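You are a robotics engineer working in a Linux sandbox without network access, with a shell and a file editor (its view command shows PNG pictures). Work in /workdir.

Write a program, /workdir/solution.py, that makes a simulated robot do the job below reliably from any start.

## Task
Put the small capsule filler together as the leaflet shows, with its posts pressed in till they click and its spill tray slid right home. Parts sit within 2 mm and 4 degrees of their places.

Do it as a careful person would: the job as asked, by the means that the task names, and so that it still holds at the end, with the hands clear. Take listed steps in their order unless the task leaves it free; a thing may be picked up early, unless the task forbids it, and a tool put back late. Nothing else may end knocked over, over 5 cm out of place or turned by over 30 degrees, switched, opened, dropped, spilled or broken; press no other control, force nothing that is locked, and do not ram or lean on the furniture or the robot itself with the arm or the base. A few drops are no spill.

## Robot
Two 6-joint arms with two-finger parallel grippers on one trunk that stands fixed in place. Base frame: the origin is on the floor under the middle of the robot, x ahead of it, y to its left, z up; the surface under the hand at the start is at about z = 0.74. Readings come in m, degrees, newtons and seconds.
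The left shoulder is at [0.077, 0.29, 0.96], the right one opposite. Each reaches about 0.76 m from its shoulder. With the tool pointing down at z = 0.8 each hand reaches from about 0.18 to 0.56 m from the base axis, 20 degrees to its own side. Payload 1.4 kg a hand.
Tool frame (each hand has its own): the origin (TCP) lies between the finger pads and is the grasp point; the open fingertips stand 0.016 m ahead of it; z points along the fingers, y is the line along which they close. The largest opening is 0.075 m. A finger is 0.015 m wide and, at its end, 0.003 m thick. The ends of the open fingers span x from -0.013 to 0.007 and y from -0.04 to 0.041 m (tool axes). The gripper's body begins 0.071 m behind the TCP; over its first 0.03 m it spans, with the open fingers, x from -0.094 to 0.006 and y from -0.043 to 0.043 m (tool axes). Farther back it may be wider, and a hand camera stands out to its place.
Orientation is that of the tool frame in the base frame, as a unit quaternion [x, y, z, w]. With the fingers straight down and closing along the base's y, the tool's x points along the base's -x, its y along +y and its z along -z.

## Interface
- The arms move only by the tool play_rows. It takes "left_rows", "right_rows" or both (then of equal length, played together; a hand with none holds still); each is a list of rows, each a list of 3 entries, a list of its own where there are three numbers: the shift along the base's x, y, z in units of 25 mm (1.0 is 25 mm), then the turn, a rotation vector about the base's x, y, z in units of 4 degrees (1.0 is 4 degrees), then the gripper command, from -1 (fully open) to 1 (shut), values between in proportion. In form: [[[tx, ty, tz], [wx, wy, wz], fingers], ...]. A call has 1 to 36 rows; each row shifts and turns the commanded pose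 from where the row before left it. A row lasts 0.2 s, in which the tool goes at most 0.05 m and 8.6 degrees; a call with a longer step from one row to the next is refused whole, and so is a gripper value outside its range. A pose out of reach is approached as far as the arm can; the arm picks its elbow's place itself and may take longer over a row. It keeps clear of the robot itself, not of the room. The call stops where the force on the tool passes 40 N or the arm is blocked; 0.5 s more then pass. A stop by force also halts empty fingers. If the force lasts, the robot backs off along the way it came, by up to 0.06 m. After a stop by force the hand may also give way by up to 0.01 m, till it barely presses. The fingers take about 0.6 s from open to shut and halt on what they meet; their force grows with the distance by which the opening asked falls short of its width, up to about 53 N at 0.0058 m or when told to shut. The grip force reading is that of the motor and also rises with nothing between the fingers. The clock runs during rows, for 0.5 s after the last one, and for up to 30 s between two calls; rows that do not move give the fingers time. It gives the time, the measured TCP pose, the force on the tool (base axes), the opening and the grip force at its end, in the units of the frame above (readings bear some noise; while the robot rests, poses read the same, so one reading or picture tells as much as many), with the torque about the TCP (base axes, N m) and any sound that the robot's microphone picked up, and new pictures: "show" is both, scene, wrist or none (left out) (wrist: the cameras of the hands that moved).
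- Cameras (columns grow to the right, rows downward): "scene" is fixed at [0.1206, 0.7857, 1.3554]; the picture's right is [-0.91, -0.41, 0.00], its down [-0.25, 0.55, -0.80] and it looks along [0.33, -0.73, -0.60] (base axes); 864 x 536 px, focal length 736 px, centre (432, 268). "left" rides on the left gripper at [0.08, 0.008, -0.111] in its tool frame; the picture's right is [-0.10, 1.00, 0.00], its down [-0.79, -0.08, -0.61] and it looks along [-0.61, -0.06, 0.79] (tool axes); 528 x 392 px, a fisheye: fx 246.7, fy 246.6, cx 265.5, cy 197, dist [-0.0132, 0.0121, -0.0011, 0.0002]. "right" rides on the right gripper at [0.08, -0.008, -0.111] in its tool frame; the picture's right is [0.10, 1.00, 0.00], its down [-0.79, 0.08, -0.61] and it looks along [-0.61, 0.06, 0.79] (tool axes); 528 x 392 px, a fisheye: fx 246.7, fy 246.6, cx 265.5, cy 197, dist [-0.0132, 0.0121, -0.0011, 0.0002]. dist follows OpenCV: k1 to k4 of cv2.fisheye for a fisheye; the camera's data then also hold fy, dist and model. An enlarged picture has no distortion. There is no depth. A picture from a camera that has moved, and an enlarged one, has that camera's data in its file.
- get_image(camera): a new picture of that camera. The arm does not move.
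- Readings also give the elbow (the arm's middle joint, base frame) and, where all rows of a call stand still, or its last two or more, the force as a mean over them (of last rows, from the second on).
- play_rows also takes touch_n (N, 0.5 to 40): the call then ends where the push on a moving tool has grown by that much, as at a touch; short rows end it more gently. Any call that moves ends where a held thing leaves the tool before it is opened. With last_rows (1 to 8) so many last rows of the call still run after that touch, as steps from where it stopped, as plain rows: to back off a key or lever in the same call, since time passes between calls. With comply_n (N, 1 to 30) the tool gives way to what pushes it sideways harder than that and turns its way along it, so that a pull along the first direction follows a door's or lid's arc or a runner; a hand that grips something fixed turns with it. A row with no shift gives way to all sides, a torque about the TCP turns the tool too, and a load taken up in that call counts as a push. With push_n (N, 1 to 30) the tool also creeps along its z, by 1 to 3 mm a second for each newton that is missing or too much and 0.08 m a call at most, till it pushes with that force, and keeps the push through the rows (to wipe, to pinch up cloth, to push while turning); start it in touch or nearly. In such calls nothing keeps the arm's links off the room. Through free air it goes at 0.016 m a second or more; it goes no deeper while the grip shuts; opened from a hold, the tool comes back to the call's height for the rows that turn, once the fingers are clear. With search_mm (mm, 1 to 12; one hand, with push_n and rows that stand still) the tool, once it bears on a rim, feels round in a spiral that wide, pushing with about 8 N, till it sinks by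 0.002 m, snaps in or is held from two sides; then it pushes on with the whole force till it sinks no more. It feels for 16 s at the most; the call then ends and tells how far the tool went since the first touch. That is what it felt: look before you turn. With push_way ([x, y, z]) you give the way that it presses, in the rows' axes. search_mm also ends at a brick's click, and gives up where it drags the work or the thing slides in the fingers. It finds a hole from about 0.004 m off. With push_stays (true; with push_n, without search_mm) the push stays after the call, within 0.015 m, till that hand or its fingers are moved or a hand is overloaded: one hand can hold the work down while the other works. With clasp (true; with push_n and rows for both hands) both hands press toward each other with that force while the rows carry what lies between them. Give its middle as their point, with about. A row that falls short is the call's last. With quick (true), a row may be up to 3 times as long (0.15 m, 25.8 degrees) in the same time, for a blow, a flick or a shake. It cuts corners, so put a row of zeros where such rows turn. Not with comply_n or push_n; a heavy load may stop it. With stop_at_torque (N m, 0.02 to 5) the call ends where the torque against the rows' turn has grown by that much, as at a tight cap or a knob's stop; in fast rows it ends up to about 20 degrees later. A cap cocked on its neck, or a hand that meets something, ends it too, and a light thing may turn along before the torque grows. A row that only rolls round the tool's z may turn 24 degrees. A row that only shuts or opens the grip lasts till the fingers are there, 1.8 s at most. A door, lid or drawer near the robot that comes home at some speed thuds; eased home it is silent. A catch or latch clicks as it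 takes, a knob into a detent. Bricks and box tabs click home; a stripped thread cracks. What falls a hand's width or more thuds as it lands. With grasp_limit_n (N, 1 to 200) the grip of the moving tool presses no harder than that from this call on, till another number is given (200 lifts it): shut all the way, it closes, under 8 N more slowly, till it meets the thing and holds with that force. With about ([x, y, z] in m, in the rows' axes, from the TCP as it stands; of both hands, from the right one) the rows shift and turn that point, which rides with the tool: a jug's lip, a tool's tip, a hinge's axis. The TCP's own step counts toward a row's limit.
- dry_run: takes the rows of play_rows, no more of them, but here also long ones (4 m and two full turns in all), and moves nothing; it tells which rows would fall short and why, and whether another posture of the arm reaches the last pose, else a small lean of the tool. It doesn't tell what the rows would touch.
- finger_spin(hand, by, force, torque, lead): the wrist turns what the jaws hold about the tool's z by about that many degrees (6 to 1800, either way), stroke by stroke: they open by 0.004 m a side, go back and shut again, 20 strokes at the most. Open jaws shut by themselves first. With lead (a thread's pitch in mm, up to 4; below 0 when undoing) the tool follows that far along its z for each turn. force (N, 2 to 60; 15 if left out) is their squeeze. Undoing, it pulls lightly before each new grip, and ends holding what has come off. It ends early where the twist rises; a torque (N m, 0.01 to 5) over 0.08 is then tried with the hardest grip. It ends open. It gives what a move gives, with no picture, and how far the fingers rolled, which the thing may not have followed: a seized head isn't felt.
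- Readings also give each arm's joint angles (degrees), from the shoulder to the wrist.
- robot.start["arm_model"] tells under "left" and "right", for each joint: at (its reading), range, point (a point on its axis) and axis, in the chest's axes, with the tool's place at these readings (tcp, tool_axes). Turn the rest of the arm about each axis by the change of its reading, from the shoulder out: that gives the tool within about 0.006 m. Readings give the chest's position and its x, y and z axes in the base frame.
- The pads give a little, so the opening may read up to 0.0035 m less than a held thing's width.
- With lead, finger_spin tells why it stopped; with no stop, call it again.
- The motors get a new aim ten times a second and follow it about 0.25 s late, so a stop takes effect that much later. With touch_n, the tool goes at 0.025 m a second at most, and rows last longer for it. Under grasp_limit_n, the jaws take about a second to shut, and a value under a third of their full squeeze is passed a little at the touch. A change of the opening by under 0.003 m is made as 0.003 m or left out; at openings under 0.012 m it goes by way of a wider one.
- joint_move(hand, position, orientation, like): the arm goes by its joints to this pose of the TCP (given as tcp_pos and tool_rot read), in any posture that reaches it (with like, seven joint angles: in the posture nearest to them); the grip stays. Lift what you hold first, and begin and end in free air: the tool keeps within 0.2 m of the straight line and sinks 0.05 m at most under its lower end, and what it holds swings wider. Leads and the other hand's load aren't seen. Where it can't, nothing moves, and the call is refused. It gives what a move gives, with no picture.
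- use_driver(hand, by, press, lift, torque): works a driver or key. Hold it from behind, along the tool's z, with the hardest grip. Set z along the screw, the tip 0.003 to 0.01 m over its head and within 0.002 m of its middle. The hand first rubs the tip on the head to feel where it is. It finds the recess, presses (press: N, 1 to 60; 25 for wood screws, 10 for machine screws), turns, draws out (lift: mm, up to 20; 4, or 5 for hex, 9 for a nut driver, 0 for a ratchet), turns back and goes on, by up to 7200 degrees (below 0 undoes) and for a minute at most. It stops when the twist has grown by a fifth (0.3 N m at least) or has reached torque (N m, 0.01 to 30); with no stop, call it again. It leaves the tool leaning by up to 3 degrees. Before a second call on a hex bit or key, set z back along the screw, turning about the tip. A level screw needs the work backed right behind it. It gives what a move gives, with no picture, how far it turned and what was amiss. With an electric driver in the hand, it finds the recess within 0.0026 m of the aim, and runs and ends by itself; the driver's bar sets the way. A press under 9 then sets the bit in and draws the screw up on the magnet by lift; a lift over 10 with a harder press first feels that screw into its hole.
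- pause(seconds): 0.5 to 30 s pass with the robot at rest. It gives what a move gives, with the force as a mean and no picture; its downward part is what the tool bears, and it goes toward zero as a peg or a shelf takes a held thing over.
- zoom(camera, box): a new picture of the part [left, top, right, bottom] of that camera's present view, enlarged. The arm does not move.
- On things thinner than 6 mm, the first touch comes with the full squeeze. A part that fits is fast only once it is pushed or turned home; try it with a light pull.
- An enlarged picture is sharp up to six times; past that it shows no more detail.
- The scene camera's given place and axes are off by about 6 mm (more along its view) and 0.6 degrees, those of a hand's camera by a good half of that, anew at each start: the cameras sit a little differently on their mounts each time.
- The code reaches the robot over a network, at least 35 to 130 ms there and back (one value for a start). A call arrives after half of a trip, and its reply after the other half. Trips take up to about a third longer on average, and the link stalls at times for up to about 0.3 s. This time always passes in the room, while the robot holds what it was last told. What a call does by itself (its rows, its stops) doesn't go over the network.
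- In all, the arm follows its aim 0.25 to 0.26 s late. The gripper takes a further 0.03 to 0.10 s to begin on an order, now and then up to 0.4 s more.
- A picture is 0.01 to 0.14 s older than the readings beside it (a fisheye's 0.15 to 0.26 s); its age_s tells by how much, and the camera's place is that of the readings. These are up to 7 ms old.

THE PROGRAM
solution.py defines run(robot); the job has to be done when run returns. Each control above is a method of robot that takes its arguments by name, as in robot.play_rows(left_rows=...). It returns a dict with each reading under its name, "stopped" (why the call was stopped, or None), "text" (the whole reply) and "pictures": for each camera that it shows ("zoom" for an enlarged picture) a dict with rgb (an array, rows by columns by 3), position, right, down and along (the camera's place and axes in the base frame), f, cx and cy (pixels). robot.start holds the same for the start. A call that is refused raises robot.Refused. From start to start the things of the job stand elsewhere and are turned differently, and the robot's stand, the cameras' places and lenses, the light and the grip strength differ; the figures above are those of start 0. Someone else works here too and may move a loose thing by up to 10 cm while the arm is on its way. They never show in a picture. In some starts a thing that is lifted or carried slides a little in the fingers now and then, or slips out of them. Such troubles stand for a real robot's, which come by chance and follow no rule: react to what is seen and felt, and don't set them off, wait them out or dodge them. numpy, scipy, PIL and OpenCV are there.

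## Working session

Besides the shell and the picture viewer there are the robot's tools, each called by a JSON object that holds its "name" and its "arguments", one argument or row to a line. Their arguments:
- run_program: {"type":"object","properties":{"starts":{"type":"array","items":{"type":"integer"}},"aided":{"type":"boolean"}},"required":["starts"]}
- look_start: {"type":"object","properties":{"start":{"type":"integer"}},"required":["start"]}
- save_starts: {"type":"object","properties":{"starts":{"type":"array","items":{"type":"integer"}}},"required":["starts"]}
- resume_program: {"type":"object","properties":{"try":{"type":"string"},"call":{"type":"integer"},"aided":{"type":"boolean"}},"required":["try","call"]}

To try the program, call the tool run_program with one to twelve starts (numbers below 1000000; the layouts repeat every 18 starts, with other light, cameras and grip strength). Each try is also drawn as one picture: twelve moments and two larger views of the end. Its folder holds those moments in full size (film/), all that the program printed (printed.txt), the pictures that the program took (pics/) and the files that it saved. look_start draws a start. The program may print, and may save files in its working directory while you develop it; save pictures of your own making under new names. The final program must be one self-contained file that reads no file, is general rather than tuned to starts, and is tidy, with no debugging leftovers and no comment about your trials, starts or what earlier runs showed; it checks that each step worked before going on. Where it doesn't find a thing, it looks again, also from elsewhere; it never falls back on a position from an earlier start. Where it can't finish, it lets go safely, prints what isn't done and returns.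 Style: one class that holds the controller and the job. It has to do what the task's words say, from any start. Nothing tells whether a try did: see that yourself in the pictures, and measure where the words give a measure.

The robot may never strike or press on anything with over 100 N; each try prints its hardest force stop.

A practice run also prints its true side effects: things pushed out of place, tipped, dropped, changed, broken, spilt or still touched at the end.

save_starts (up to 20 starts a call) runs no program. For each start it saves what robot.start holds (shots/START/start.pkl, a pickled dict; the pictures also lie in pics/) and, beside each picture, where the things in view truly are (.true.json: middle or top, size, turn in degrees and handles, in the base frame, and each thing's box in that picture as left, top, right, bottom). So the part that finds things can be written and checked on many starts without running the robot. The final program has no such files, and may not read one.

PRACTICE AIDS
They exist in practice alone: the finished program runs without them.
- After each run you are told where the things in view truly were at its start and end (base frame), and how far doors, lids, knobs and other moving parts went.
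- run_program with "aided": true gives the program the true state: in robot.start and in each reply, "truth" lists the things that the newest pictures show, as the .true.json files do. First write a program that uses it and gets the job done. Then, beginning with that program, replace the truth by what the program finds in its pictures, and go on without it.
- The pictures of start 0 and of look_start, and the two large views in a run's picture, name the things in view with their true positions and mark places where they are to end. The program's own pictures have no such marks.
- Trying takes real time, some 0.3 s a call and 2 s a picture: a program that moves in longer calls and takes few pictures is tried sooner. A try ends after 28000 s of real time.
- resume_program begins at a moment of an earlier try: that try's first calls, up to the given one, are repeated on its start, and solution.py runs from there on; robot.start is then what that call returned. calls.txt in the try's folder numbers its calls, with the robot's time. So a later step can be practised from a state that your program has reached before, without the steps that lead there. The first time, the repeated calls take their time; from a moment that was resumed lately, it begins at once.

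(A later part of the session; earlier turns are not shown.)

```bash
cd /workdir; cat dev/shapes.py dev/arms.py
```

```text
from vis import *

# ---- the parts (mm, origin at the middle of the underside)

POST_PLACES = [(x, y) for x in (62, -62) for y in (-16, 16)]
BASE_TOP, PIN, COLLAR, POST_LENGTH, SPACER_LENGTH = 15.8, 10, 2, 67, 18
FINGERTIP = 13.2


def lattice(xs, ys, z):
    return [(x, y, z) for x in xs for y in ys]


def base_shape():
    lip = [(47.7, -23.9, 22), (54.15, -23.9, 22), (54.15, 30.9, 22), (47.7, 30.9, 22), (47.7, -23.9, 22)]
    edges = [outline(75.6, 39.8, z, 6.2) for z in (1.5, 15.5)]
    edges += [ring(x, y, BASE_TOP, 5, 20) for x, y in POST_PLACES]
    edges += [mirrored(path(lip)), mirrored(line((54.15, -23.9, BASE_TOP), (54.15, 30.9, BASE_TOP)))]
    edges += [line((-47.5, y, z), (47.5, y, z)) for y in (28.65, 30.9) for z in (BASE_TOP, 19.5)]
    solids = [prism(outline(75.6, 39.8, 0, 6.2), 1.5, 15.5), block((-47.5, 47.5), (28.65, 30.9), (15, 19.5))]
    for side in (1, -1):
        solids += [block((side * x, side * 54.15), (-23.9, 30.9), (z, 22)) for x, z in ((47.7, 19.5), (51, 15))]
    return shape(edges, solids, colour="grey", spots=lattice((-70, -35, 0, 35, 70), (-34, 0, 34), BASE_TOP))


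def spill_shape():
    edges = [outline(45.9, 28, 7.5), outline(43.5, 25.6, 7.5), outline(43.5, 25.6, 2.7),
             line((-45.9, 28, 0), (45.9, 28, 0)), mirrored(line((11, -28, 0), (45.9, -28, 0))),
             mirrored(line((45.9, -28, 2.5), (45.9, 28, 2.5)))]
    for z in (0, 2.5):
        edges += [mirrored(path([(45.9, -28, z), (50, -28, z), (50, 24, z), (47, 28, z)])),
                  mirrored(line((11, -28, z), (11, -41.5, z)))]
    edges += [outline(10.75, 5.85, z, 1, -48, 1.5) for z in (0.7, 17.3)]
    edges += [mirrored(line((10.75, y, 2.6), (10.75, y, 17), 1.5)) for y in (-42.15, -53.85)]
    solids = [hull([(side * x, y, z) for side in (1, -1) for x, y in ((50, -28), (50, 24), (47, 28)) for z in (0, 2.5)]),
              block((-11, 11), (-42, -27), (0, 2.5)), block((-10.75, 10.75), (-53.85, -42.15), (0.7, 17.3))]
    for side in (1, -1):
        solids += [block((-45.9, 45.9), (side * 25.6, side * 28), (1, 7.5)), block((side * 43.5, side * 45.9), (-28, 28), (1, 7.5))]
    return shape(edges, solids, colour="orange", spots=lattice((-35, 0, 35), (-18, 18), 5) + lattice((-6, 6), (-35, -42, -49), 5))


def plate_shape(thickness, colour):
    edges = [outline(73, 26.85, z, 5.2) for z in (0.6, thickness - 0.3)]
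    edges += [ring(x, y, thickness - 0.6, 4.42, 16) for x, y in POST_PLACES]
    edges += [ring(12 * i - 42, 12 * j, thickness - 0.6, 3.78, 8) for i in range(8) for j in (-1, 0, 1)]
    spots = lattice((-45, -15, 15, 45), (-21, 21), thickness) + lattice((-62, 62), (0,), thickness)
    return shape(edges, [prism(outline(73, 26.85, 0, 5.2), 0.6, thickness - 0.3)], colour=colour, spots=spots)


def tamper_shape():
    edges = [outline(49, 18.8, z, step=2) for z in (12.4, 16.6)] + [outline(30, 6, 34, 2, step=4)]
    solids = [block((-49, 49), (-18.8, 18.8), (12.4, 16.6)), block((-30, 30), (-6, 6), (16, 34))]
    return shape(edges, solids, colour="black", spots=lattice((-42, -15, 15, 42), (-13, 0, 13), 16.6))


def spacer_shape():
    edges = [ring(0, 0, z, radius, 24) for z in (0, SPACER_LENGTH) for radius in (7, 4.4)]
    return shape(edges, [cylinder(7, 0, SPACER_LENGTH)], [(0, 0, 0, SPACER_LENGTH, 7)], "white", ring(0, 0, SPACER_LENGTH, 5.7, 8))


def post_shape():
    shoulder, neck = PIN + COLLAR, POST_LENGTH - 4
    edges = [ring(0, 0, z, 6, 24) for z in (PIN, shoulder)] + [ring(0, 0, POST_LENGTH, 2.3, 12), ring(0, 0, 0.8, 4, 16)]
    solids = [cylinder(4, shoulder, neck), cylinder(6, PIN, shoulder), cylinder(4, 0.8, PIN)]
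    return shape(edges, solids, [(0, 0, shoulder, neck, 4), (0, 0, 0.8, PIN, 4)], spots=ring(0, 0, shoulder, 5, 8))


def socket_shape():
    return shape([ring(0, 0, z, 10, 24) for z in (0, PIN)], [cylinder(10, 0, PIN)], [(0, 0, 0, PIN, 10)], spots=[(0, 0, PIN)])


def tray_shape(colour):
    edges = [outline(135, 140, 0, 10, step=6), outline(135, 140, 8, 10, step=6), outline(132, 137, 8, 8, step=6)]
    spots = lattice((-120, 120), (-100, -50, 0, 50, 100), 8) + lattice((-60, 0, 60), (-125, 125), 8)
    return shape(edges, [block((-132, 132), (-137, 137), (0, 6))], colour=colour, spots=spots)


def finger_shape(gap):
    """Both fingers and the gripper's body in the tool's frame, at an opening in mm."""
    levels = [(FINGERTIP, 7, -5.3, 0, 2.7), (FINGERTIP - 27, 6.7, -29, 0.65, 7.6), (FINGERTIP - 66, 6, -80, 3.3, 24.1)]
    edges, solids = [], [block((-94, 9), (-65, 65), (-100, FINGERTIP - 66))]
    for side in (1, -1):
        tip, knee, root = ([(x, side * (gap / 2 + y), z) for x, y in ((front, inner), (front, outer), (back, outer), (back, inner))]
                           for z, front, back, inner, outer in levels)
        edges += [path([tip[1], knee[1], root[1]], 1.5), line(tip[3], knee[3], 1.5), line(tip[0], tip[1], 0.6), line(tip[0], tip[3], 1.5)]
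        solids += [hull(tip + knee), hull(knee + root)]
    return shape(edges, solids, spots=[(7, 0, FINGERTIP)])
from shapes import *

# ---- the arms

JOINTS = [0, 1, 3, 4, 5, 6]
STIFFNESS = np.array([80, 80, 80, 10, 10, 10])
FRICTION = np.array([0.27, 0.75, 0.4, 0.35, 0.4, 0.38]) * DEG
WIDEST = 75


def pointing(yaw, lean=0.0, tip=0.0):
    """Tool axes: fingers down, heading by yaw, leaning ahead and to the side (degrees)."""
    return Rotation.from_euler("ZYX", [yaw, -lean, tip], degrees=True).as_matrix() @ np.diag([-1.0, 1, -1])


def read_pose(reply, side):
    return pose(reply[side + "_tcp_pos"], Rotation.from_quat(reply[side + "_tool_rot"]).as_matrix())


def make_arm(start, side):
    model, chest = start["arm_model"][side], np.array(start["chest position"])
    home = pose(model["tcp"] + chest, Rotation.from_matrix(np.transpose(model["tool_axes"])).as_matrix())
    lens = {key: value for key, value in start["pictures"][side].items() if key != "rgb"}
    mount = inverse(read_pose(start, side)) @ camera_frame(lens)
    return Record(side=side, home=home, zero=np.array(model["at"])[JOINTS] * DEG, limits=np.array(model["range"])[JOINTS].T * DEG,
                  points=np.array(model["point"])[JOINTS] + chest, axes=unit(np.array(model["axis"])[JOINTS]),
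                  lens=lens, given_mount=mount, mount=mount, offsets=np.zeros(6), bias=np.zeros(6), friction=FRICTION.copy(),
                  aim=read_pose(start, side), opening=WIDEST, held=None, sightings=[], parked=False)


def forward(arm, joints):
    """The tool's frame and its Jacobian."""
    rotation, shift, axes, points = np.eye(3), np.zeros(3), np.empty((6, 3)), np.empty((6, 3))
    for k, angle in enumerate(joints - arm.zero):
        axes[k], points[k] = rotation @ arm.axes[k], rotation @ arm.points[k] + shift
        rotation = rotation @ turn(arm.axes[k] * angle)
        shift = points[k] - rotation @ arm.points[k]
    tool = pose(shift, rotation) @ arm.home
    return tool, np.vstack([np.cross(axes, tool[:3, 3] - points).T, axes.T])


def bearing(arm, place):
    x, y = np.asarray(place)[:2] - arm.points[0, :2]
    return np.arctan2(y, x)


def solve(arm, tool, joints=None):
    """Joint angles that put the tool at a frame, and by how much (m) they miss it."""
    if joints is None:
        azimuth, sense = bearing(arm, carry(tool, (-0.044, 0, -0.16))), np.sign(arm.axes[0, 2])
        roll = wrap(np.arctan2(-tool[0, 1], tool[1, 1]) - azimuth)
        joints = np.array([sense * azimuth, 0.5, 1.7, 0.8, np.pi / 2, -sense * roll])
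    for _ in range(16):
        frame, jacobian = forward(arm, joints)
        error = difference(tool, frame)
        if np.abs(error).max() < 3e-5:
            break
        step = np.linalg.solve(jacobian.T @ jacobian + 2e-5 * np.eye(6), jacobian.T @ error)
        joints = joints + step * min(1, 0.5 / np.abs(step).max())
        joints[2] = max(joints[2], 20 * DEG)
    return joints, np.abs(error * (1, 1, 1, 0.2, 0.2, 0.2)).max()


def strain(arm, tool):
    """0 for an easy pose, growing toward the ends of the arm's reach, infinite beyond them."""
    wrist = carry(tool, (-0.044, 0, -0.2)) - arm.points[0]
    if not 0.15 < np.hypot(*wrist[:2]) < 0.56 or np.hypot(*(carry(tool, arm.mount[:3, 3]) - arm.points[0])[:2]) < 0.11:
        return np.inf
    joints, miss = solve(arm, tool)
    joints = joints - arm.offsets
    room = min((joints - arm.limits[0]).min(), (arm.limits[1] - joints).min(), joints[2] - 24 * DEG) / DEG
    if miss > 0.5 * MM or room < 4:
        return np.inf
    return max(0, 1 - room / 18) * 2 + max(0, 1 - joints[2] / (75 * DEG)) * 2


def adjust(arm):
    """Fit the joint offsets and the camera's mount to the sightings of the fingers and of things that lie level."""
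    marks = {sighting.mark: sighting.frame for sighting in arm.sightings if sighting.mark}

    def errors(x):
        mount = nudge(arm.given_mount, x[6:12] * UNITS)
        moves = dict(zip(marks, x[12:].reshape(-1, 3)))
        rows = [x[:12] / (1, 1, 1, 2.5, 1.5, 2.5, 3.5, 3.5, 3.5, 0.4, 0.4, 0.4), x[12:] / 30]
        for sighting in arm.sightings:
            if sighting.mark:
                camera = forward(arm, sighting.joints + x[:6] * DEG)[0] @ mount
                dx, dy, yaw = moves[sighting.mark]
                place = nudge(marks[sighting.mark], np.array([dx, dy, 0, 0, 0, yaw]) * UNITS)
            else:
                camera, place = mount, np.eye(4)
            rows.append(sighting.weight @ (difference(camera @ sighting.seen, place) / UNITS))
        return np.concatenate(rows)

    start = np.r_[arm.offsets / DEG, difference(arm.mount, arm.given_mount) / UNITS, np.zeros(3 * len(marks))]
    x = least_squares(errors, start, lambda x: approx_fprime(x, errors, 0.02), loss="soft_l1", f_scale=2.5, max_nfev=8).x
    arm.offsets, arm.mount = x[:6] * DEG, nudge(arm.given_mount, x[6:12] * UNITS)
```

```bash
cd /workdir; cat dev/job.py dev/debug.py dev/v.py solution.py; cat truth.py
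```

```text
from arms import *

TABLE = 0.74
TRAY_FLOOR = TABLE + 4 * MM


class Trouble(Exception):
    pass


class Job:
    def __init__(self, robot):
        self.robot = robot
        self.left, self.right = self.arms = [make_arm(robot.start, side) for side in ("left", "right")]
        self.shapes = {"base": base_shape(), "spill tray": spill_shape(), "post": post_shape(), "spacer": spacer_shape(),
                       "blue plate": plate_shape(9, "blue"), "yellow plate": plate_shape(9, "yellow"),
                       "red plate": plate_shape(12, "red"), "tamper": tamper_shape(),
                       "post tray": tray_shape("blue"), "plate tray": tray_shape("grey"),
                       "racked post": joined(socket_shape(), post_shape(), (0, 0, 0))}
        self.read(robot.start)

    # ---- moving

    def read(self, reply):
        self.reply = reply
        for arm in self.arms:
            angles = np.array(reply[arm.side + "_joint angles"])[JOINTS] * DEG
            exact = solve(arm, read_pose(reply, arm.side), angles)[0]
            arm.joints = angles + np.clip(exact - angles, -0.06 * DEG, 0.06 * DEG)
            arm.gap = reply[arm.side + "_finger_gap"] / MM

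    def tool(self, arm):
        return forward(arm, arm.joints + arm.offsets)[0]

    def play(self, arm, aims, hold=1):
        """Send joint aims as rows."""
        fingers, rows = float(np.clip(1 - 2 * arm.opening / WIDEST, -1, 1)), []
        for joints in aims:
            frame = forward(arm, joints)[0]
            step = difference(frame, arm.aim)
            count = int(max(np.linalg.norm(step[:3]) / 0.048, np.linalg.norm(step[3:]) / (8.3 * DEG))) + 1
            rows += [[(step[:3] / count / 0.025).tolist(), (step[3:] / count / (4 * DEG)).tolist(), fingers]] * count
            arm.aim = frame
        rows += [[[0, 0, 0], [0, 0, 0], fingers]] * hold
        for first in range(0, len(rows), 36):
            self.read(self.robot.play_rows(**{arm.side + "_rows": rows[first:first + 36]}))
            short = [key for key in self.reply if "out of reach" in key]
            if self.reply["stopped"] or short:
                arm.aim = forward(arm, arm.joints)[0]
                raise Trouble(f"the {arm.side} arm stopped: {self.reply['stopped'] or self.reply[short[0]]}")

    def route(self, arm, targets, pace):
        """Joint readings, one for each row, along straight lines through the targets."""
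        joints, route = arm.joints + arm.offsets, []
        for target in targets:
            start = forward(arm, joints)[0]
            end, miss = solve(arm, target)
            if miss > 3 * MM:
                raise Trouble(f"a place is out of the {arm.side} arm's reach")
            length = np.linalg.norm(target[:3, 3] - start[:3, 3])
            count = int(1.4 * max(length / (pace * MM), np.abs(end - joints).max() / (min(8, 0.4 * pace) * DEG))) + 1
            for share in (1 - np.cos(np.arange(1, count + 1) / count * np.pi)) / 2:
                between = joints + share * (end - joints)
                frame = pose(start[:3, 3] + share * (target[:3, 3] - start[:3, 3]), forward(arm, between)[0][:3, :3])
                exact, miss = solve(arm, frame, between)
                route.append(np.clip((exact if miss < MM else between) - arm.offsets, arm.limits[0] + 2 * DEG, arm.limits[1] - 2 * DEG))
            joints = end
        return route

    def follow(self, arm, route, force=(0, 0, 0), hold=1):
        """Lead the joints along a route, ahead by what their friction and the wanted force take."""
        force = np.array(force, float) + (UP * arm.held.weight if arm.held else 0)
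        last, sense, aims = arm.joints.copy(), np.zeros(6), []
        for joints in route:
            moving = np.abs(joints - last) > 0.1 * DEG
            sense[moving], last[moving] = np.sign(joints - last)[moving], joints[moving]
            aims.append(joints + arm.bias + sense * arm.friction + forward(arm, joints)[1][:3].T @ force / STIFFNESS)
        self.play(arm, aims, hold)
        return sense

    def move(self, arm, *targets, pace=30):
        """A move through free air, from which the arm learns its friction and sag."""
        arm.parked = False
        start, route = arm.joints, self.route(arm, targets, pace)
        sense = self.follow(arm, route, hold=2)
        lag = np.clip(route[-1] - arm.joints, -DEG, DEG) * (np.abs(route[-1] - start) > DEG)
        arm.bias += 0.15 * lag
        arm.friction = np.clip(arm.friction + 0.1 * lag * sense, 0.3 * FRICTION, 3 * FRICTION)

    def trim(self, arm, point, goal, within=0.5):
        """Bring a point of the tool over a goal by small turns of the wrist."""
        for attempt in range(8):
            tool, jacobian = forward(arm, arm.joints + arm.offsets)
            error = (goal - carry(tool, point))[:2]
            self.trace("trim", attempt, error / MM)
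            if np.linalg.norm(error) < (within + 0.05 * attempt) * MM:
                return
            swing = (jacobian[:3] + np.cross(jacobian[3:].T, tool[:3, :3] @ point).T)[:2, 3:5]
            step = np.r_[0, 0, 0, np.linalg.solve(swing, error), 0]
            step[np.abs(step) < 0.07 * DEG] = 0
            back = np.where(np.abs(step) < 0.3 * DEG, -0.4 * DEG * np.sign(step), 0)
            self.follow(arm, [arm.joints + back] * 2 + [arm.joints + (back + step) / 2, arm.joints + step])

    def open(self, arm, opening):
        arm.opening = opening
        self.play(arm, [], hold=4)

    def park(self, *arms):
        for arm in arms:
            if not arm.parked:
                tool = self.tool(arm)
                place = arm.points[0, :2] + (0.22, 0.06 * np.sign(arm.points[0, 1]))
                self.move(arm, nudge(tool, np.r_[UP * max(0, 0.86 - tool[2, 3]), 0, 0, 0]),
                          pose((*place, 0.97), pointing(bearing(arm, place) / DEG)))
                arm.parked = True

    # ---- looking

    def look(self, arm, centre, radius):
        """An enlarged view round a place, with the fingers left out."""
        tool = self.tool(arm)
        x, y, z = carry(inverse(tool @ arm.mount), centre)
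        lens, angle = arm.lens, np.arctan2(np.hypot(x, y), z)
        middle = np.array([lens["cx"], lens["cy"]]) + lens["f"] * angle * unit(np.array([x, y]))
        half = max(20, lens["f"] * np.arctan(radius * MM / np.linalg.norm((x, y, z))))
        box = np.clip(np.r_[middle - half, middle + half], (0, 0, 40, 40), (488, 352, 528, 392))
        picture = self.robot.zoom(camera=arm.side, box=[int(value) for value in box])["pictures"]["zoom"]
        bare = make_view(picture, tool @ arm.mount)
        view = covered(bare, finger_shape(arm.gap), tool)
        view.bare = bare
        return view

    def view_pose(self, arm, centre, height, roll=0, lean=0):
        """A pose, at most this high (mm) and as near to the wish as the arm allows, whose camera shows a place."""
        options = []
        for more_lean in (0, 10, 20, 30, 40):
            for scale in (1, 0.8, 0.6):
                for less_roll in (1, 0.5):
                    tool = pose((0, 0, 0), pointing(bearing(arm, centre) / DEG + roll * less_roll, lean + more_lean))
                    sight = tool[:3, :3] @ (-np.sin(14 * DEG), 0, np.cos(14 * DEG))
                    camera = tool[:3, :3] @ arm.mount[:3, 3]
                    lift = max(height * scale, min(height, 100)) * MM
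                    tool[:3, 3] = centre + sight * (lift + camera[2]) / sight[2] - camera
                    outward = tool[:2, 3] - arm.points[0, :2]
                    tool[:2, 3] += unit(outward) * max(0, 0.21 - np.linalg.norm(outward))
                    options.append((more_lean / 10 + 6 * (1 - scale) + 3 * (1 - less_roll), tool))
        for _, tool in sorted(options, key=lambda option: option[0]):
            if strain(arm, tool) < 2.5:
                return tool
        raise Trouble(f"the {arm.side} camera can't be brought over a place")

    def sweep(self, arm, name, centre, reach, yaws, cell=2.5, tries=4, size=None):
        """Look from high up for a thing within reach (mm) of a place."""
        part = self.shapes[name]
        size = size or np.linalg.norm(part.edges[:, :2], axis=1).max() / MM
        self.travel(arm, self.view_pose(arm, centre, 255))
        view = self.look(arm, centre, min(reach + size, 280))
        fits = search(view, part, pose(centre), reach, yaws, self.doubt(arm), cell, tries)
        self.trace("fits", name, view, part, fits)
        return fits

    def doubt(self, arm):
        return spread(8, 2, 0.7, 4) if len(arm.sightings) > 3 else spread(10, 8, 3, 4)

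    def travel(self, arm, target):
        self.park(*(other for other in self.arms if other is not arm))
        self.move(arm, target)

    def sight(self, arm, fit, view, mark=None):
        covariance = np.linalg.inv(fit.info * np.outer(UNITS, UNITS) + 1e-4 * np.eye(6))
        covariance += np.diag(np.square((0.7, 0.7, 0.7, 0.3, 0.3, 0.2) if mark else (0.1, 0.1, 0.1, 0.4, 0.4, 0.4)))
        arm.sightings.append(Record(mark=mark, joints=arm.joints, seen=inverse(view.camera) @ fit.frame,
                                    frame=flat_pose(*fit.frame[:2, 3], TABLE, heading(fit.frame)),
                                    weight=np.linalg.inv(np.linalg.cholesky(covariance))))

    def find_fingers(self, arm):
        sights = []
        for opening in (18, WIDEST):
            self.open(arm, opening)
            view = self.look(arm, carry(self.tool(arm), (5, 0, -10) * np.array(MM)), 62).bare
            view.camera = arm.mount
            sights.append((view, finger_shape(arm.gap)))
        guesses = [pose(np.array([x, y, 0]) * MM) for x in range(-12, 13, 4) for y in range(-8, 9, 4)]
        fits = [refine(sights, guess, spread(5, 5, 0.4, 0.4), 2.5, np.eye(4)) for guess in guesses]
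        fit = max(fits, key=lambda fit: fit.score)
        self.trace("fits", "fingers", *sights[0], [fit])
        if fit.score > 0.5:
            self.sight(arm, fit, sights[0][0])
            adjust(arm)

    def calibrate(self, arm, mark, views):
        """Learn where the hand truly is from views of the base."""
        for height, roll, lean in views:
            centre = carry(self.base, UP * BASE_TOP * MM)
            self.travel(arm, self.view_pose(arm, centre, height, roll, lean))
            view = self.look(arm, centre, 105)
            yaws = (-6, -3, 0, 3, 6, 174, 177, 180, 183, 186)
            fits = search(view, self.shapes["base"], self.base, 24, yaws, self.doubt(arm), 2, 6)
            self.trace("fits", "base", view, self.shapes["base"], fits)
            if fits[0].score > 0.4:
                self.sight(arm, fits[0], view, mark)
                adjust(arm)
                seen = self.tool(arm) @ arm.mount @ arm.sightings[-1].seen
                self.base = flat_pose(*seen[:2, 3], TABLE, heading(seen))

    def trace(self, *details):
        pass
import sys; sys.path.insert(0,'/workdir/dev')
from job import *
import pickle,time,os,traceback
np.set_printoptions(precision=2,suppress=True,linewidth=200)
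def draw(view,part,frame,im=None,col=(0,255,0)):
    if im is None:
        im=view.rgb[...,::-1].copy(); m=view.clear==0; im[m]=im[m]*0.85+np.array([38,0,20])*0.99
    e=edges_seen(part,frame,view)
    if len(e)==0: return im
    p,n,_=in_picture(view,frame,e)
    for a,b in zip(p,n):
        if np.abs(a).max()>5000: continue
        t=np.array([b[1],-b[0]])*0.8
        cv2.line(im,tuple(((a-t)*16).round().astype(int).tolist()),tuple(((a+t)*16).round().astype(int).tolist()),col,1,cv2.LINE_AA,4)
    return im
def show(F):
    return '(%.1f %.1f %.1f yaw %.1f tilt %.1f)'%(*(F[:3,3]/MM),heading(F)/DEG,np.arccos(min(1,abs(F[2,2])))/DEG)
class Spy:
    def __init__(s,robot,job): s.r=robot;s.j=job;s.start=robot.start;s.n=0;s.truth=robot.start.get('truth')
    def __getattr__(s,k):
        f=getattr(s.r,k)
        if not callable(f) or k=='Refused': return f
        def g(**a):
            r=f(**a); s.n+=1
            if r.get('truth'): s.truth=r['truth']
            extra={k:v for k,v in r.items() if not any(w in k for w in('tcp_pos','tool_rot','wrist_','finger_gap','gripper_force','joint','elbow','chest','text','time','pictures','truth','mean force')) and v}
            if extra and k!='zoom': s.j.log('reply',extra)
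            return r
        return g
class Debug(Job):
    def __init__(s,robot):
        s.f=open('log.txt','w',buffering=1); s.k=0; s.t0=time.time(); os.makedirs('dbg',exist_ok=True)
        super().__init__(Spy(robot,s))
    def log(s,*a): print('[%d %.0fs]'%(s.robot.n,time.time()-s.t0),*a,file=s.f)
    def true(s,name): return [(t['centre'],t['yaw'],t['tilt']) for t in s.robot.truth or [] if name in t['name']]
    def trace(s,what,*d):
        if what=='fits':
            name,view,part,fits=d; s.k+=1
            im=draw(view,part,fits[0].frame) if fits else view.rgb[...,::-1].copy()
            for f in fits[1:]:
                if f.score>0.5 and np.linalg.norm(f.frame[:3,3]-fits[0].frame[:3,3])>0.01: draw(view,part,f.frame,im,(0,255,255))
            cv2.putText(im,'%s %s'%(name,' '.join('%.2f'%f.score for f in fits[:4])),(60,18),0,0.55,(255,255,255),1)
            cv2.imwrite('dbg/%03d.jpg'%s.k,im,[cv2.IMWRITE_JPEG_QUALITY,92])
            if getattr(s,'keep',0): pickle.dump(dict(name=name,rgb=view.rgb,f=view.f,centre=view.centre,camera=view.camera,clear=np.packbits(view.clear),frame=fits[0].frame if fits else None),open('dbg/%03d.pkl'%s.k,'wb'))
            s.log('#%d'%s.k,name,' '.join('%.2f'%f.score for f in fits[:5]),show(fits[0].frame) if fits else '',fits[0].count if fits else '')
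        else: s.log(what,*[show(x) if getattr(x,'shape',0)==(4,4) else round(x,2) if isinstance(x,float) else x for x in d])
import sys,glob,cv2
sys.path.insert(0,'/workdir/dev')
from mont import mont
# v.py "glob" "idx" cols w
ims=[];lab=[]
for d in sorted(glob.glob('/workdir/runs/'+sys.argv[1])):
    for i in eval(sys.argv[2]):
        im=cv2.imread('%s/dbg/%03d.jpg'%(d,i))
        if im is not None: ims.append(im);lab.append('%s:%d'%(d.split('start')[1],i) if '*' in sys.argv[1] else i)
cols=int(sys.argv[3]) if len(sys.argv)>3 else 4
mont(ims,cols,int(sys.argv[4]) if len(sys.argv)>4 else min(528,1980//cols),labels=lab)
import sys; sys.path.insert(0,'/workdir/dev')
from debug import *
def run(robot):
    s=Debug(robot); s.keep=1
    s.park(*s.arms)
    for a in s.arms: s.find_fingers(a); s.log('mount',difference(a.mount,a.given_mount)/UNITS)
    tr=[]
    for a,n in zip(s.arms,('post tray','plate tray')):
        f=s.sweep(a,n,np.array([0.41,a.points[0,1]*0.93,TABLE]),150,range(-45,135,3),4)[0]; tr.append(f.frame[:3,3]); s.log(s.true(n))
    c=(tr[0]+tr[1])/2;c[2]=TABLE
    f=s.sweep(s.left,'base',c,120,range(0,360,3),2.5,6)[0]; s.base=flat_pose(*f.frame[:2,3],TABLE,heading(f.frame)); s.log(s.true('base'))
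    for a in s.arms:
        s.calibrate(a,1,[(130,0,0),(80,70,0),(80,-70,0),(70,0,20),(70,0,0)]); s.log('cal',a.offsets/DEG,difference(a.mount,a.given_mount)/UNITS,show(s.base))
    a=s.left; c=s.base[:3,3]
    for k in range(8):
        T=pose(np.r_[0.36,0.05,0.86]+np.random.uniform(-.04,.04,3),pointing(-40+np.random.uniform(-30,30),10))
        s.move(a,nudge(T,np.r_[0,0,0.03,0,0,0])); s.move(a,T,pace=15); s.log('err',difference(T,s.tool(a))/UNITS,a.bias/DEG,a.friction/DEG)
        p=np.array([0,0,0.05]); s.trim(a,p,carry(T,p)); T=nudge(s.tool(a),np.r_[0,0,-0.007,0,0,0]); s.follow(a,s.route(a,[T],3)); s.log('down',(carry(T,p)-carry(s.tool(a),p))/MM)
import json,pickle,glob
def things(i):
    out={}
    best=[]
    for c in ('scene','left','right'):
        t=json.load(open(f'shots/{i}/pics/000_{c}.true.json'))['things']
        for x in t:
            out[(x['name'],tuple(x['centre']))]=x
    return list(out.values())
if __name__=='__main__':
  for i in range(18):
    t=things(i)
    print('---',i)
    for n in ['filler base','spill tray','spacer','post tray','plate tray','narrow tamper','narrow body plate']:
        print('   ',n,[(x['centre'],x['yaw'],x['tilt']) for x in t if x['name']==n])
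    print('   tilted',[(x['name'],x['tilt']) for x in t if x['tilt']], set(x['name'] for x in t)-{'filler base','spill tray','spacer','post tray','plate tray','narrow tamper','narrow body plate','guide post','narrow middle plate','narrow capping plate'})
```

```bash
cd /workdir; ls pics | head -80; ls runs; cat runs/013_start6/log.txt; cat start0/pics/000_scene.true.json | head -c 3000
```

```text
a.png
all0.png
all1.png
b.png
m.png
m2.png
m3.png
002_start0
003_start0
004_start0
005_start10
005_start11
005_start12
005_start13
005_start8
006_start0
007_start0
008_start0
008_start10
008_start12
008_start13
008_start2
009_start0
009_start1
009_start2
009_start3
010_start0
010_start1
010_start2
011_start1
012_start1
013_start17
013_start3
013_start6
[6 3s] #1 fingers 0.86 (1.8 4.0 0.5 yaw -0.0 tilt 0.6) 306
[6 3s] mount [-0.44 -0.67 -0.01  1.13 -0.62  0.75]
[10 5s] #2 fingers 0.79 (4.4 -7.8 -5.1 yaw 0.3 tilt 0.8) 301
[10 5s] mount [-1.44  1.85  1.39 -1.99 -0.2  -1.55]
[12 7s] #3 post tray 0.59 0.59 0.50 0.47 (351.1 175.5 734.3 yaw 82.6 tilt 2.2) 422
[12 7s] [([0.36, 0.175, 0.747], -90.0, 0)]
[15 8s] #4 plate tray 0.67 0.62 0.56 0.55 (370.5 -404.4 738.2 yaw 90.9 tilt 3.0) 397
[15 8s] [([0.373, -0.414, 0.744], -94.0, 0)]
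[18 11s] #5 base 0.49 0.49 0.48 0.45 0.42 (431.2 -176.2 752.3 yaw -71.8 tilt 2.1) 563
[18 11s] [([0.439, -0.152, 0.751], -65.0, 0)]
[20 12s] #6 base 0.40 0.40 0.40 0.33 0.31 (447.3 -161.7 749.5 yaw -69.8 tilt 5.3) 559
[22 13s] #7 base 0.52 0.52 0.52 0.41 0.32 (440.9 -159.0 741.0 yaw -68.3 tilt 2.9) 563
[24 15s] #8 base 0.50 0.48 0.44 0.41 0.38 (433.2 -168.2 741.4 yaw -68.6 tilt 2.2) 507
[26 17s] #9 base 0.58 0.58 0.57 0.47 0.40 (432.4 -165.7 742.2 yaw -68.1 tilt 1.3) 501
[28 18s] #10 base 0.58 0.58 0.58 0.40 0.38 (432.4 -164.3 741.9 yaw -67.9 tilt 1.1) 506
[28 18s] cal [ 0.01  1.01  0.14 -0.07 -1.27  3.89] [-1.15 -2.88  0.12  0.52 -0.37  0.1 ] (432.8 -163.2 740.0 yaw -67.9 tilt 0.0)
[31 21s] #11 base 0.60 0.60 0.44 0.38 0.37 (428.0 -149.2 746.7 yaw -61.1 tilt 2.9) 530
[33 23s] #12 base 0.65 0.65 0.65 0.46 0.46 (435.6 -148.0 738.3 yaw -60.7 tilt 4.0) 468
[35 25s] #13 base 0.65 0.65 0.65 0.52 0.36 (440.3 -147.1 739.1 yaw -65.1 tilt 1.0) 465
[37 27s] #14 base 0.56 0.56 0.56 0.56 0.40 (445.9 -149.4 739.7 yaw -66.0 tilt 0.3) 532
[39 29s] #15 base 0.63 0.63 0.63 0.48 0.43 (445.6 -149.6 740.2 yaw -65.8 tilt 0.5) 528
[39 29s] cal [ 0.01 -0.66  1.33 -3.05  1.07  2.98] [-5.41  7.29  4.4  -0.15  0.53 -0.19] (445.1 -149.6 740.0 yaw -65.5 tilt 0.0)
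[41 30s] err [-0.52  0.43  1.32 -0.04  0.06 -0.06] [-0.1  -0.45  0.56 -0.39 -0.04 -0.09] [0.34 0.72 0.43 0.48 0.37 0.36]
[41 30s] trim 0 [-0.58  0.39]
[42 30s] trim 1 [-1.95  0.98]
[43 31s] trim 2 [-0.8 -1.1]
[44 31s] trim 3 [-1.13 -0.01]
[45 31s] trim 4 [-0.61  0.07]
[46 32s] down [-0.71  0.99 -1.47]
[48 32s] err [0.16 0.99 0.23 0.09 0.39 0.15] [-0.08 -0.32  0.41 -0.25 -0.05 -0.08] [0.33 0.67 0.33 0.38 0.38 0.35]
[48 32s] trim 0 [-0.16  1.08]
[49 33s] trim 1 [-1.66  1.12]
[50 33s] trim 2 [-1.08  1.2 ]
[51 34s] trim 3 [ 0.16 -0.29]
[52 34s] down [-0.73  0.69 -0.24]
[54 35s] err [ 0.7  -0.36 -0.24  0.29  0.07 -0.2 ] [-0.08 -0.25  0.34 -0.24 -0.04 -0.05] [0.33 0.7  0.28 0.32 0.38 0.37]
[54 35s] trim 0 [ 0.62 -0.13]
[55 35s] trim 1 [-0.44  0.3 ]
[56 35s] down [-0.58  1.86 -1.14]
[58 36s] err [-0.42  2.21 -2.19  0.24  0.15 -0.04] [-0.05 -0.27  0.42 -0.3  -0.02  0.02] [0.31 0.69 0.34 0.33 0.4  0.42]
[58 36s] trim 0 [-0.55  2.41]
[59 37s] trim 1 [-1.34  0.41]
[60 37s] trim 2 [ 0.38 -0.31]
[61 37s] down [-1.57  1.03 -1.13]
[63 38s] err [-0.59 -0.2   0.05 -0.07  0.16 -0.09] [-0.05 -0.28  0.34 -0.19 -0.02  0.02] [0.31 0.7  0.28 0.38 0.4  0.42]
[63 38s] trim 0 [-0.74 -0.27]
[64 39s] trim 1 [ 1.38 -1.73]
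[65 39s] trim 2 [-0.34  0.02]
[66 39s] down [-1.06  1.25 -0.42]
[68 40s] err [-0.09  1.53 -1.   -0.03  0.16  0.02] [-0.09 -0.29  0.38 -0.19 -0.02 -0.03] [0.34 0.7  0.31 0.41 0.4  0.45]
[68 40s] trim 0 [-0.22  1.5 ]
[69 40s] trim 1 [-0.12  1.1 ]
[70 41s] trim 2 [0.48 0.14]
[71 41s] down [-1.23  1.02  0.07]
[73 42s] err [-1.3   1.12 -2.24 -0.04  0.32  0.04] [-0.1  -0.31  0.43 -0.27  0.   -0.06] [0.33 0.68 0.38 0.42 0.41 0.43]
[73 42s] trim 0 [-1.58  1.09]
[74 42s] trim 1 [ 0.36 -0.34]
[75 43s] down [-0.88  0.9  -1.19]
[77 44s] err [ 0.77  0.76 -1.88  0.05  0.19  0.27] [-0.1  -0.26  0.38 -0.31  0.   -0.09] [0.33 0.71 0.42 0.42 0.41 0.41]
[77 44s] trim 0 [0.62 0.84]
[78 44s] trim 1 [-0.15 -0.63]
[79 45s] trim 2 [-0.77 -0.39]
[80 45s] trim 3 [-0.46 -0.1 ]
[81 45s] down [-1.54  1.35  0.89]cat: start0/pics/000_scene.true.json: No such file or directory
```

View /workdir/start0/pics/000_scene.png

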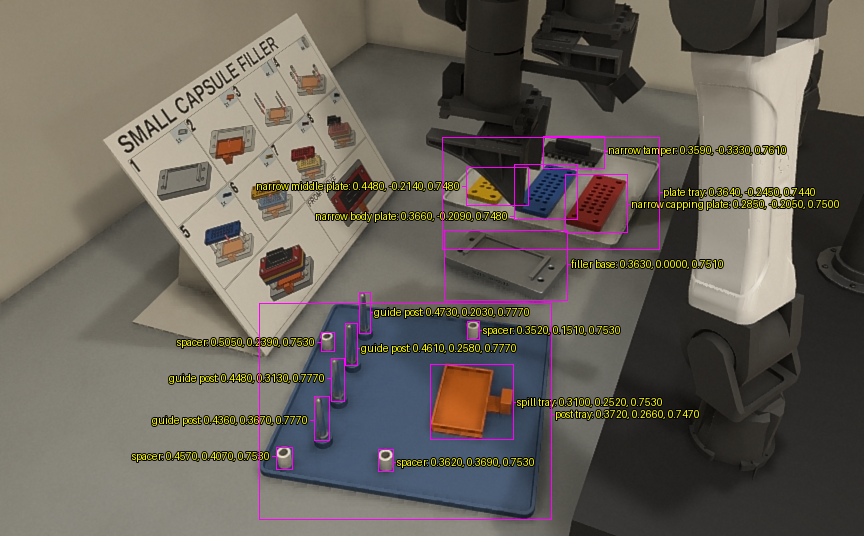

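```bash
cd /workdir; python3 dev/v.py "013_start6" "range(1,16)" 4; cat dev/mont.py; cat runs/013_start3/log.txt | head -30; cat runs/013_start17/log.txt | head -30; ls runs/013_start6; python3 truth.py | head -60
```

```text
import sys,cv2,numpy as np,pickle,glob
def mont(ims,cols=4,w=480,h=None,out='/workdir/pics/m.png',labels=None):
    h=h or w
    o=[]
    for i,im in enumerate(ims):
        s=min(w/im.shape[1],h/im.shape[0]); r=cv2.resize(im,None,fx=s,fy=s,interpolation=cv2.INTER_AREA if s<1 else cv2.INTER_CUBIC)
        c=np.zeros((h,w,3),np.uint8); r=r[:h,:w]; c[:r.shape[0],:r.shape[1]]=r
        cv2.putText(c,str(labels[i] if labels else i),(4,18),0,0.55,(0,255,255),2); o.append(c)
    while len(o)%cols: o.append(np.zeros((h,w,3),np.uint8))
    cv2.imwrite(out,np.vstack([np.hstack(o[i:i+cols]) for i in range(0,len(o),cols)]))
if __name__=='__main__':
    log=pickle.load(open(sys.argv[1],'rb'))
    idx=eval(sys.argv[2]) if len(sys.argv)>2 else range(len(log))
    cols=int(sys.argv[3]) if len(sys.argv)>3 else 4
    w=int(sys.argv[4]) if len(sys.argv)>4 else 400
    mont([log[i]['pic']['rgb'][...,::-1] for i in idx],cols,w,labels=list(idx))
[6 4s] #1 fingers 0.81 (0.6 2.7 -0.3 yaw 0.1 tilt 1.0) 306
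[6 4s] mount [-1.38 -2.59 -0.28  0.1   0.42 -0.03]
[10 6s] #2 fingers 0.84 (1.0 2.8 -0.7 yaw 0.1 tilt 0.5) 306
[10 6s] mount [-1.14 -1.98  0.49  0.35  0.09  0.13]
[12 7s] #3 post tray 0.53 0.53 0.53 0.46 (387.9 386.7 740.9 yaw 93.2 tilt 3.8) 451
[12 7s] [([0.37, 0.387, 0.747], -87.0, 0)]
[15 9s] #4 plate tray 0.63 0.51 0.51 0.49 (392.5 -173.6 745.1 yaw 97.4 tilt 0.7) 436
[15 9s] [([0.392, -0.172, 0.744], -85.0, 0)]
[18 11s] #5 base 0.42 0.42 0.42 0.41 0.37 (464.6 88.5 749.1 yaw -50.2 tilt 4.7) 570
[18 11s] [([0.451, 0.101, 0.751], -52.0, 0)]
[20 13s] #6 base 0.45 0.35 0.34 0.32 0.31 (458.6 88.9 745.9 yaw -51.3 tilt 3.6) 518
[22 14s] #7 base 0.62 0.62 0.62 0.48 0.43 (442.2 103.2 735.8 yaw -51.8 tilt 1.0) 530
[24 16s] #8 base 0.62 0.59 0.59 0.51 0.36 (437.7 98.8 742.7 yaw -51.7 tilt 1.8) 523
[26 18s] #9 base 0.52 0.52 0.50 0.38 0.38 (432.8 100.9 739.9 yaw -51.9 tilt 0.8) 564
[28 20s] #10 base 0.55 0.55 0.55 0.44 0.39 (432.0 101.4 739.8 yaw -52.1 tilt 0.6) 468
[28 20s] cal [-0.    0.28  1.07  3.24 -0.19 -0.64] [-0.95 -2.36  0.02  0.18  0.2   0.03] (432.3 101.5 740.0 yaw -52.0 tilt 0.0)
[31 23s] #11 base 0.61 0.61 0.53 0.53 0.50 (451.3 112.1 747.1 yaw -50.2 tilt 1.8) 533
[33 25s] #12 base 0.60 0.60 0.53 0.46 0.40 (449.0 105.6 741.0 yaw -50.8 tilt 1.2) 546
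[35 27s] #13 base 0.54 0.54 0.54 0.41 0.37 (443.6 101.3 741.3 yaw -51.9 tilt 0.7) 543
[37 29s] #14 base 0.55 0.55 0.55 0.42 0.33 (445.2 100.2 740.8 yaw -52.0 tilt 0.2) 528
[39 30s] #15 base 0.55 0.55 0.54 0.39 0.36 (444.4 99.5 740.3 yaw -52.5 tilt 0.1) 524
[39 30s] cal [-0.01  0.36  0.39  1.49  0.25  2.39] [-0.68 -2.05  1.03  0.43 -0.21 -0.02] (444.3 99.8 740.0 yaw -52.8 tilt 0.0)
[40 30s] reply {'left hand out of reach, approached as far as the arm can': 'row 9 (row 9: the arm would meet the other arm; short by 0.014 m and 1.0 degrees)'}
[6 3s] #1 fingers 0.85 (-2.5 0.6 6.6 yaw 0.0 tilt 0.5) 312
[6 3s] mount [ 1.72 -0.59 -6.31 -0.01  0.36  0.  ]
[10 5s] #2 fingers 0.77 (-6.3 2.1 3.6 yaw -0.1 tilt 0.6) 313
[10 5s] mount [ 5.13 -1.48 -4.62  0.15  0.48  0.22]
[12 7s] #3 post tray 0.62 0.59 0.51 0.51 (479.9 331.4 747.0 yaw 87.0 tilt 4.3) 468
[12 7s] [([0.46, 0.325, 0.747], -90.0, 0)]
[15 8s] #4 plate tray 0.53 0.53 0.46 0.37 (508.9 -221.8 743.1 yaw 91.3 tilt 2.4) 367
[15 8s] [([0.503, -0.228, 0.744], -90.0, 0)]
[18 11s] #5 base 0.46 0.46 0.46 0.46 0.30 (547.1 6.7 743.7 yaw 15.2 tilt 4.0) 571
[18 11s] [([0.528, 0.025, 0.751], 19.0, 0)]
[20 12s] #6 base 0.37 0.36 0.36 0.35 0.23 (541.9 6.3 739.2 yaw 15.6 tilt 6.0) 570
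[22 13s] #7 base 0.44 0.43 0.43 0.42 0.27 (529.5 11.7 746.3 yaw 17.5 tilt 0.8) 500
[24 15s] #8 base 0.47 0.46 0.45 0.45 0.35 (538.8 15.0 739.7 yaw 17.5 tilt 4.4) 522
[26 17s] #9 base 0.56 0.56 0.56 0.48 0.29 (518.4 13.8 741.2 yaw 19.2 tilt 2.7) 542
[28 18s] #10 base 0.56 0.56 0.56 0.48 0.29 (514.1 14.2 740.3 yaw 18.3 tilt 1.5) 542
[28 18s] cal [ 0.08  0.92 -0.77  3.97 -1.88  1.57] [ 3.83  0.27 -5.26  0.4  -0.73  0.03] (511.3 13.5 740.0 yaw 17.7 tilt 0.0)
[31 21s] #11 base 0.47 0.47 0.47 0.43 0.36 (524.6 35.0 745.8 yaw 20.7 tilt 3.9) 566
[33 23s] #12 base 0.43 0.43 0.43 0.37 0.36 (539.7 39.5 736.6 yaw 22.3 tilt 2.5) 565
[35 25s] #13 base 0.47 0.45 0.44 0.43 0.40 (528.8 40.1 747.4 yaw 17.1 tilt 1.1) 549
[37 26s] #14 base 0.61 0.61 0.52 0.43 0.36 (526.4 33.9 741.7 yaw 19.4 tilt 2.0) 501
[39 27s] #15 base 0.65 0.62 0.62 0.40 0.40 (530.5 23.4 740.7 yaw 16.3 tilt 1.6) 551
[39 27s] cal [-0.    0.17  0.89  0.35  2.94  3.74] [ 6.88 -2.18 -2.98 -0.08 -0.35  0.06] (526.8 21.6 740.0 yaw 15.7 tilt 0.0)
[40 28s] reply {'left hand out of reach, approached as far as the arm can': 'row 12 (row 12: the arm would meet the other arm; short by 0.005 m and 1.0 degrees)'}
calls.txt
dbg
film
film.png
log.txt
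pics
printed.txt
solution.py
--- 0
    filler base [([0.363, 0.0, 0.751], 171.0, 0)]
    spill tray [([0.31, 0.252, 0.753], -77.0, 0)]
    spacer [([0.505, 0.239, 0.753], -165.0, 0), ([0.457, 0.407, 0.753], -67.0, 0), ([0.362, 0.369, 0.753], 67.0, 0), ([0.352, 0.151, 0.753], -156.0, 0)]
    post tray [([0.372, 0.266, 0.747], -77.0, 0)]
    plate tray [([0.364, -0.245, 0.744], -93.0, 0)]
    narrow tamper [([0.359, -0.333, 0.761], -3.0, 0)]
    narrow body plate [([0.366, -0.209, 0.748], -93.0, 0)]
   tilted [] set()
--- 1
    filler base [([0.441, -0.068, 0.751], 99.0, 0)]
    spill tray [([0.383, 0.217, 0.753], -81.0, 0)]
    spacer [([0.494, 0.196, 0.753], -67.0, 0), ([0.529, 0.352, 0.753], -164.0, 0), ([0.468, 0.141, 0.753], -61.0, 0), ([0.343, 0.122, 0.753], -113.0, 0)]
    post tray [([0.445, 0.227, 0.747], -81.0, 0)]
    plate tray [([0.459, -0.333, 0.744], -82.0, 0)]
    narrow tamper [([0.375, -0.461, 0.761], 6.0, 0)]
    narrow body plate [([0.454, -0.298, 0.748], -82.0, 0)]
   tilted [] set()
--- 2
    filler base [([0.401, 0.092, 0.751], -139.0, 0)]
    spill tray [([0.28, 0.333, 0.753], -85.0, 0)]
    spacer [([0.296, 0.458, 0.753], 110.0, 0), ([0.358, 0.286, 0.753], 12.0, 0), ([0.478, 0.259, 0.753], 32.0, 0), ([0.262, 0.41, 0.753], 160.0, 0)]
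    post tray [([0.343, 0.338, 0.747], -85.0, 0)]
    plate tray [([0.344, -0.249, 0.744], -91.0, 0)]
    narrow tamper [([0.421, -0.359, 0.761], -94.0, 0)]
    narrow body plate [([0.345, -0.213, 0.748], -91.0, 0)]
   tilted [] set()
--- 3
    filler base [([0.451, 0.101, 0.751], -52.0, 0)]
    spill tray [([0.294, 0.444, 0.753], 111.0, 0)]
    spacer [([0.286, 0.274, 0.753], 97.0, 0), ([0.411, 0.507, 0.753], -163.0, 0), ([0.323, 0.332, 0.753], -151.0, 0), ([0.445, 0.275, 0.753], -111.0, 0)]
    post tray [([0.37, 0.387, 0.747], -87.0, 0)]
    plate tray [([0.392, -0.172, 0.744], -85.0, 0)]
    narrow tamper [([0.392, -0.314, 0.759], -175.0, 10)]
    narrow body plate [([0.389, -0.136, 0.748], -85.0, 0)]
   tilted [('narrow tamper', 10)] set()
--- 4
    filler base [([0.496, 0.051, 0.751], 7.0, 0)]
    spill tray [([0.386, 0.368, 0.753], 50.0, 0)]
    spacer [([0.455, 0.467, 0.749], -74.0, 0), ([0.336, 0.197, 0.753], -106.0, 0), ([0.36, 0.227, 0.753], -85.0, 0), ([0.561, 0.274, 0.753], 94.0, 0)]
    post tray [([0.441, 0.311, 0.747], -96.0, 0)]
    plate tray [([0.479, -0.204, 0.744], -81.0, 0)]
    narrow tamper [([0.492, -0.291, 0.761], 9.0, 0)]
    narrow body plate [([0.473, -0.169, 0.748], -81.0, 0)]
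   tilted [] set()
--- 5
    filler base [([0.443, 0.042, 0.751], 63.0, 0)]
    spill tray [([0.357, 0.346, 0.753], -68.0, 0)]
    spacer [([0.46, 0.447, 0.753], 84.0, 0), ([0.475, 0.402, 0.753], 42.0, 0), ([0.423, 0.208, 0.753], 115.0, 0), ([0.39, 0.225, 0.753], -74.0, 0)]
    post tray [([0.45, 0.332, 0.747], -88.0, 0)]
    plate tray [([0.473, -0.253, 0.744], -95.0, 0)]
    narrow tamper [([0.465, -0.341, 0.761], -5.0, 0)]
    narrow body plate [([0.476, -0.217, 0.748], -95.0, 0)]
   tilted [] set()
--- 6
    filler base [([0.439, -0.152, 0.751], -65.0, 0)]
    spill tray [([0.275, 0.143, 0.753], -128.0, 0)]
    spacer [([0.479, 0.27, 0.753], 177.0, 0), ([0.36, 0.187, 0.753], 163.0, 0), ([0.446, 0.03, 0.749], 179.0, 0), ([0.51, 0.27, 0.749], 144.0, 0)]
    post tray [([0.36, 0.175, 0.747], -90.0, 0)]
    plate tray [([0.373, -0.414, 0.744], -94.0, 0)]Exception ignored on flushing sys.stdout:
BrokenPipeError: [Errno 32] Broken pipe
```

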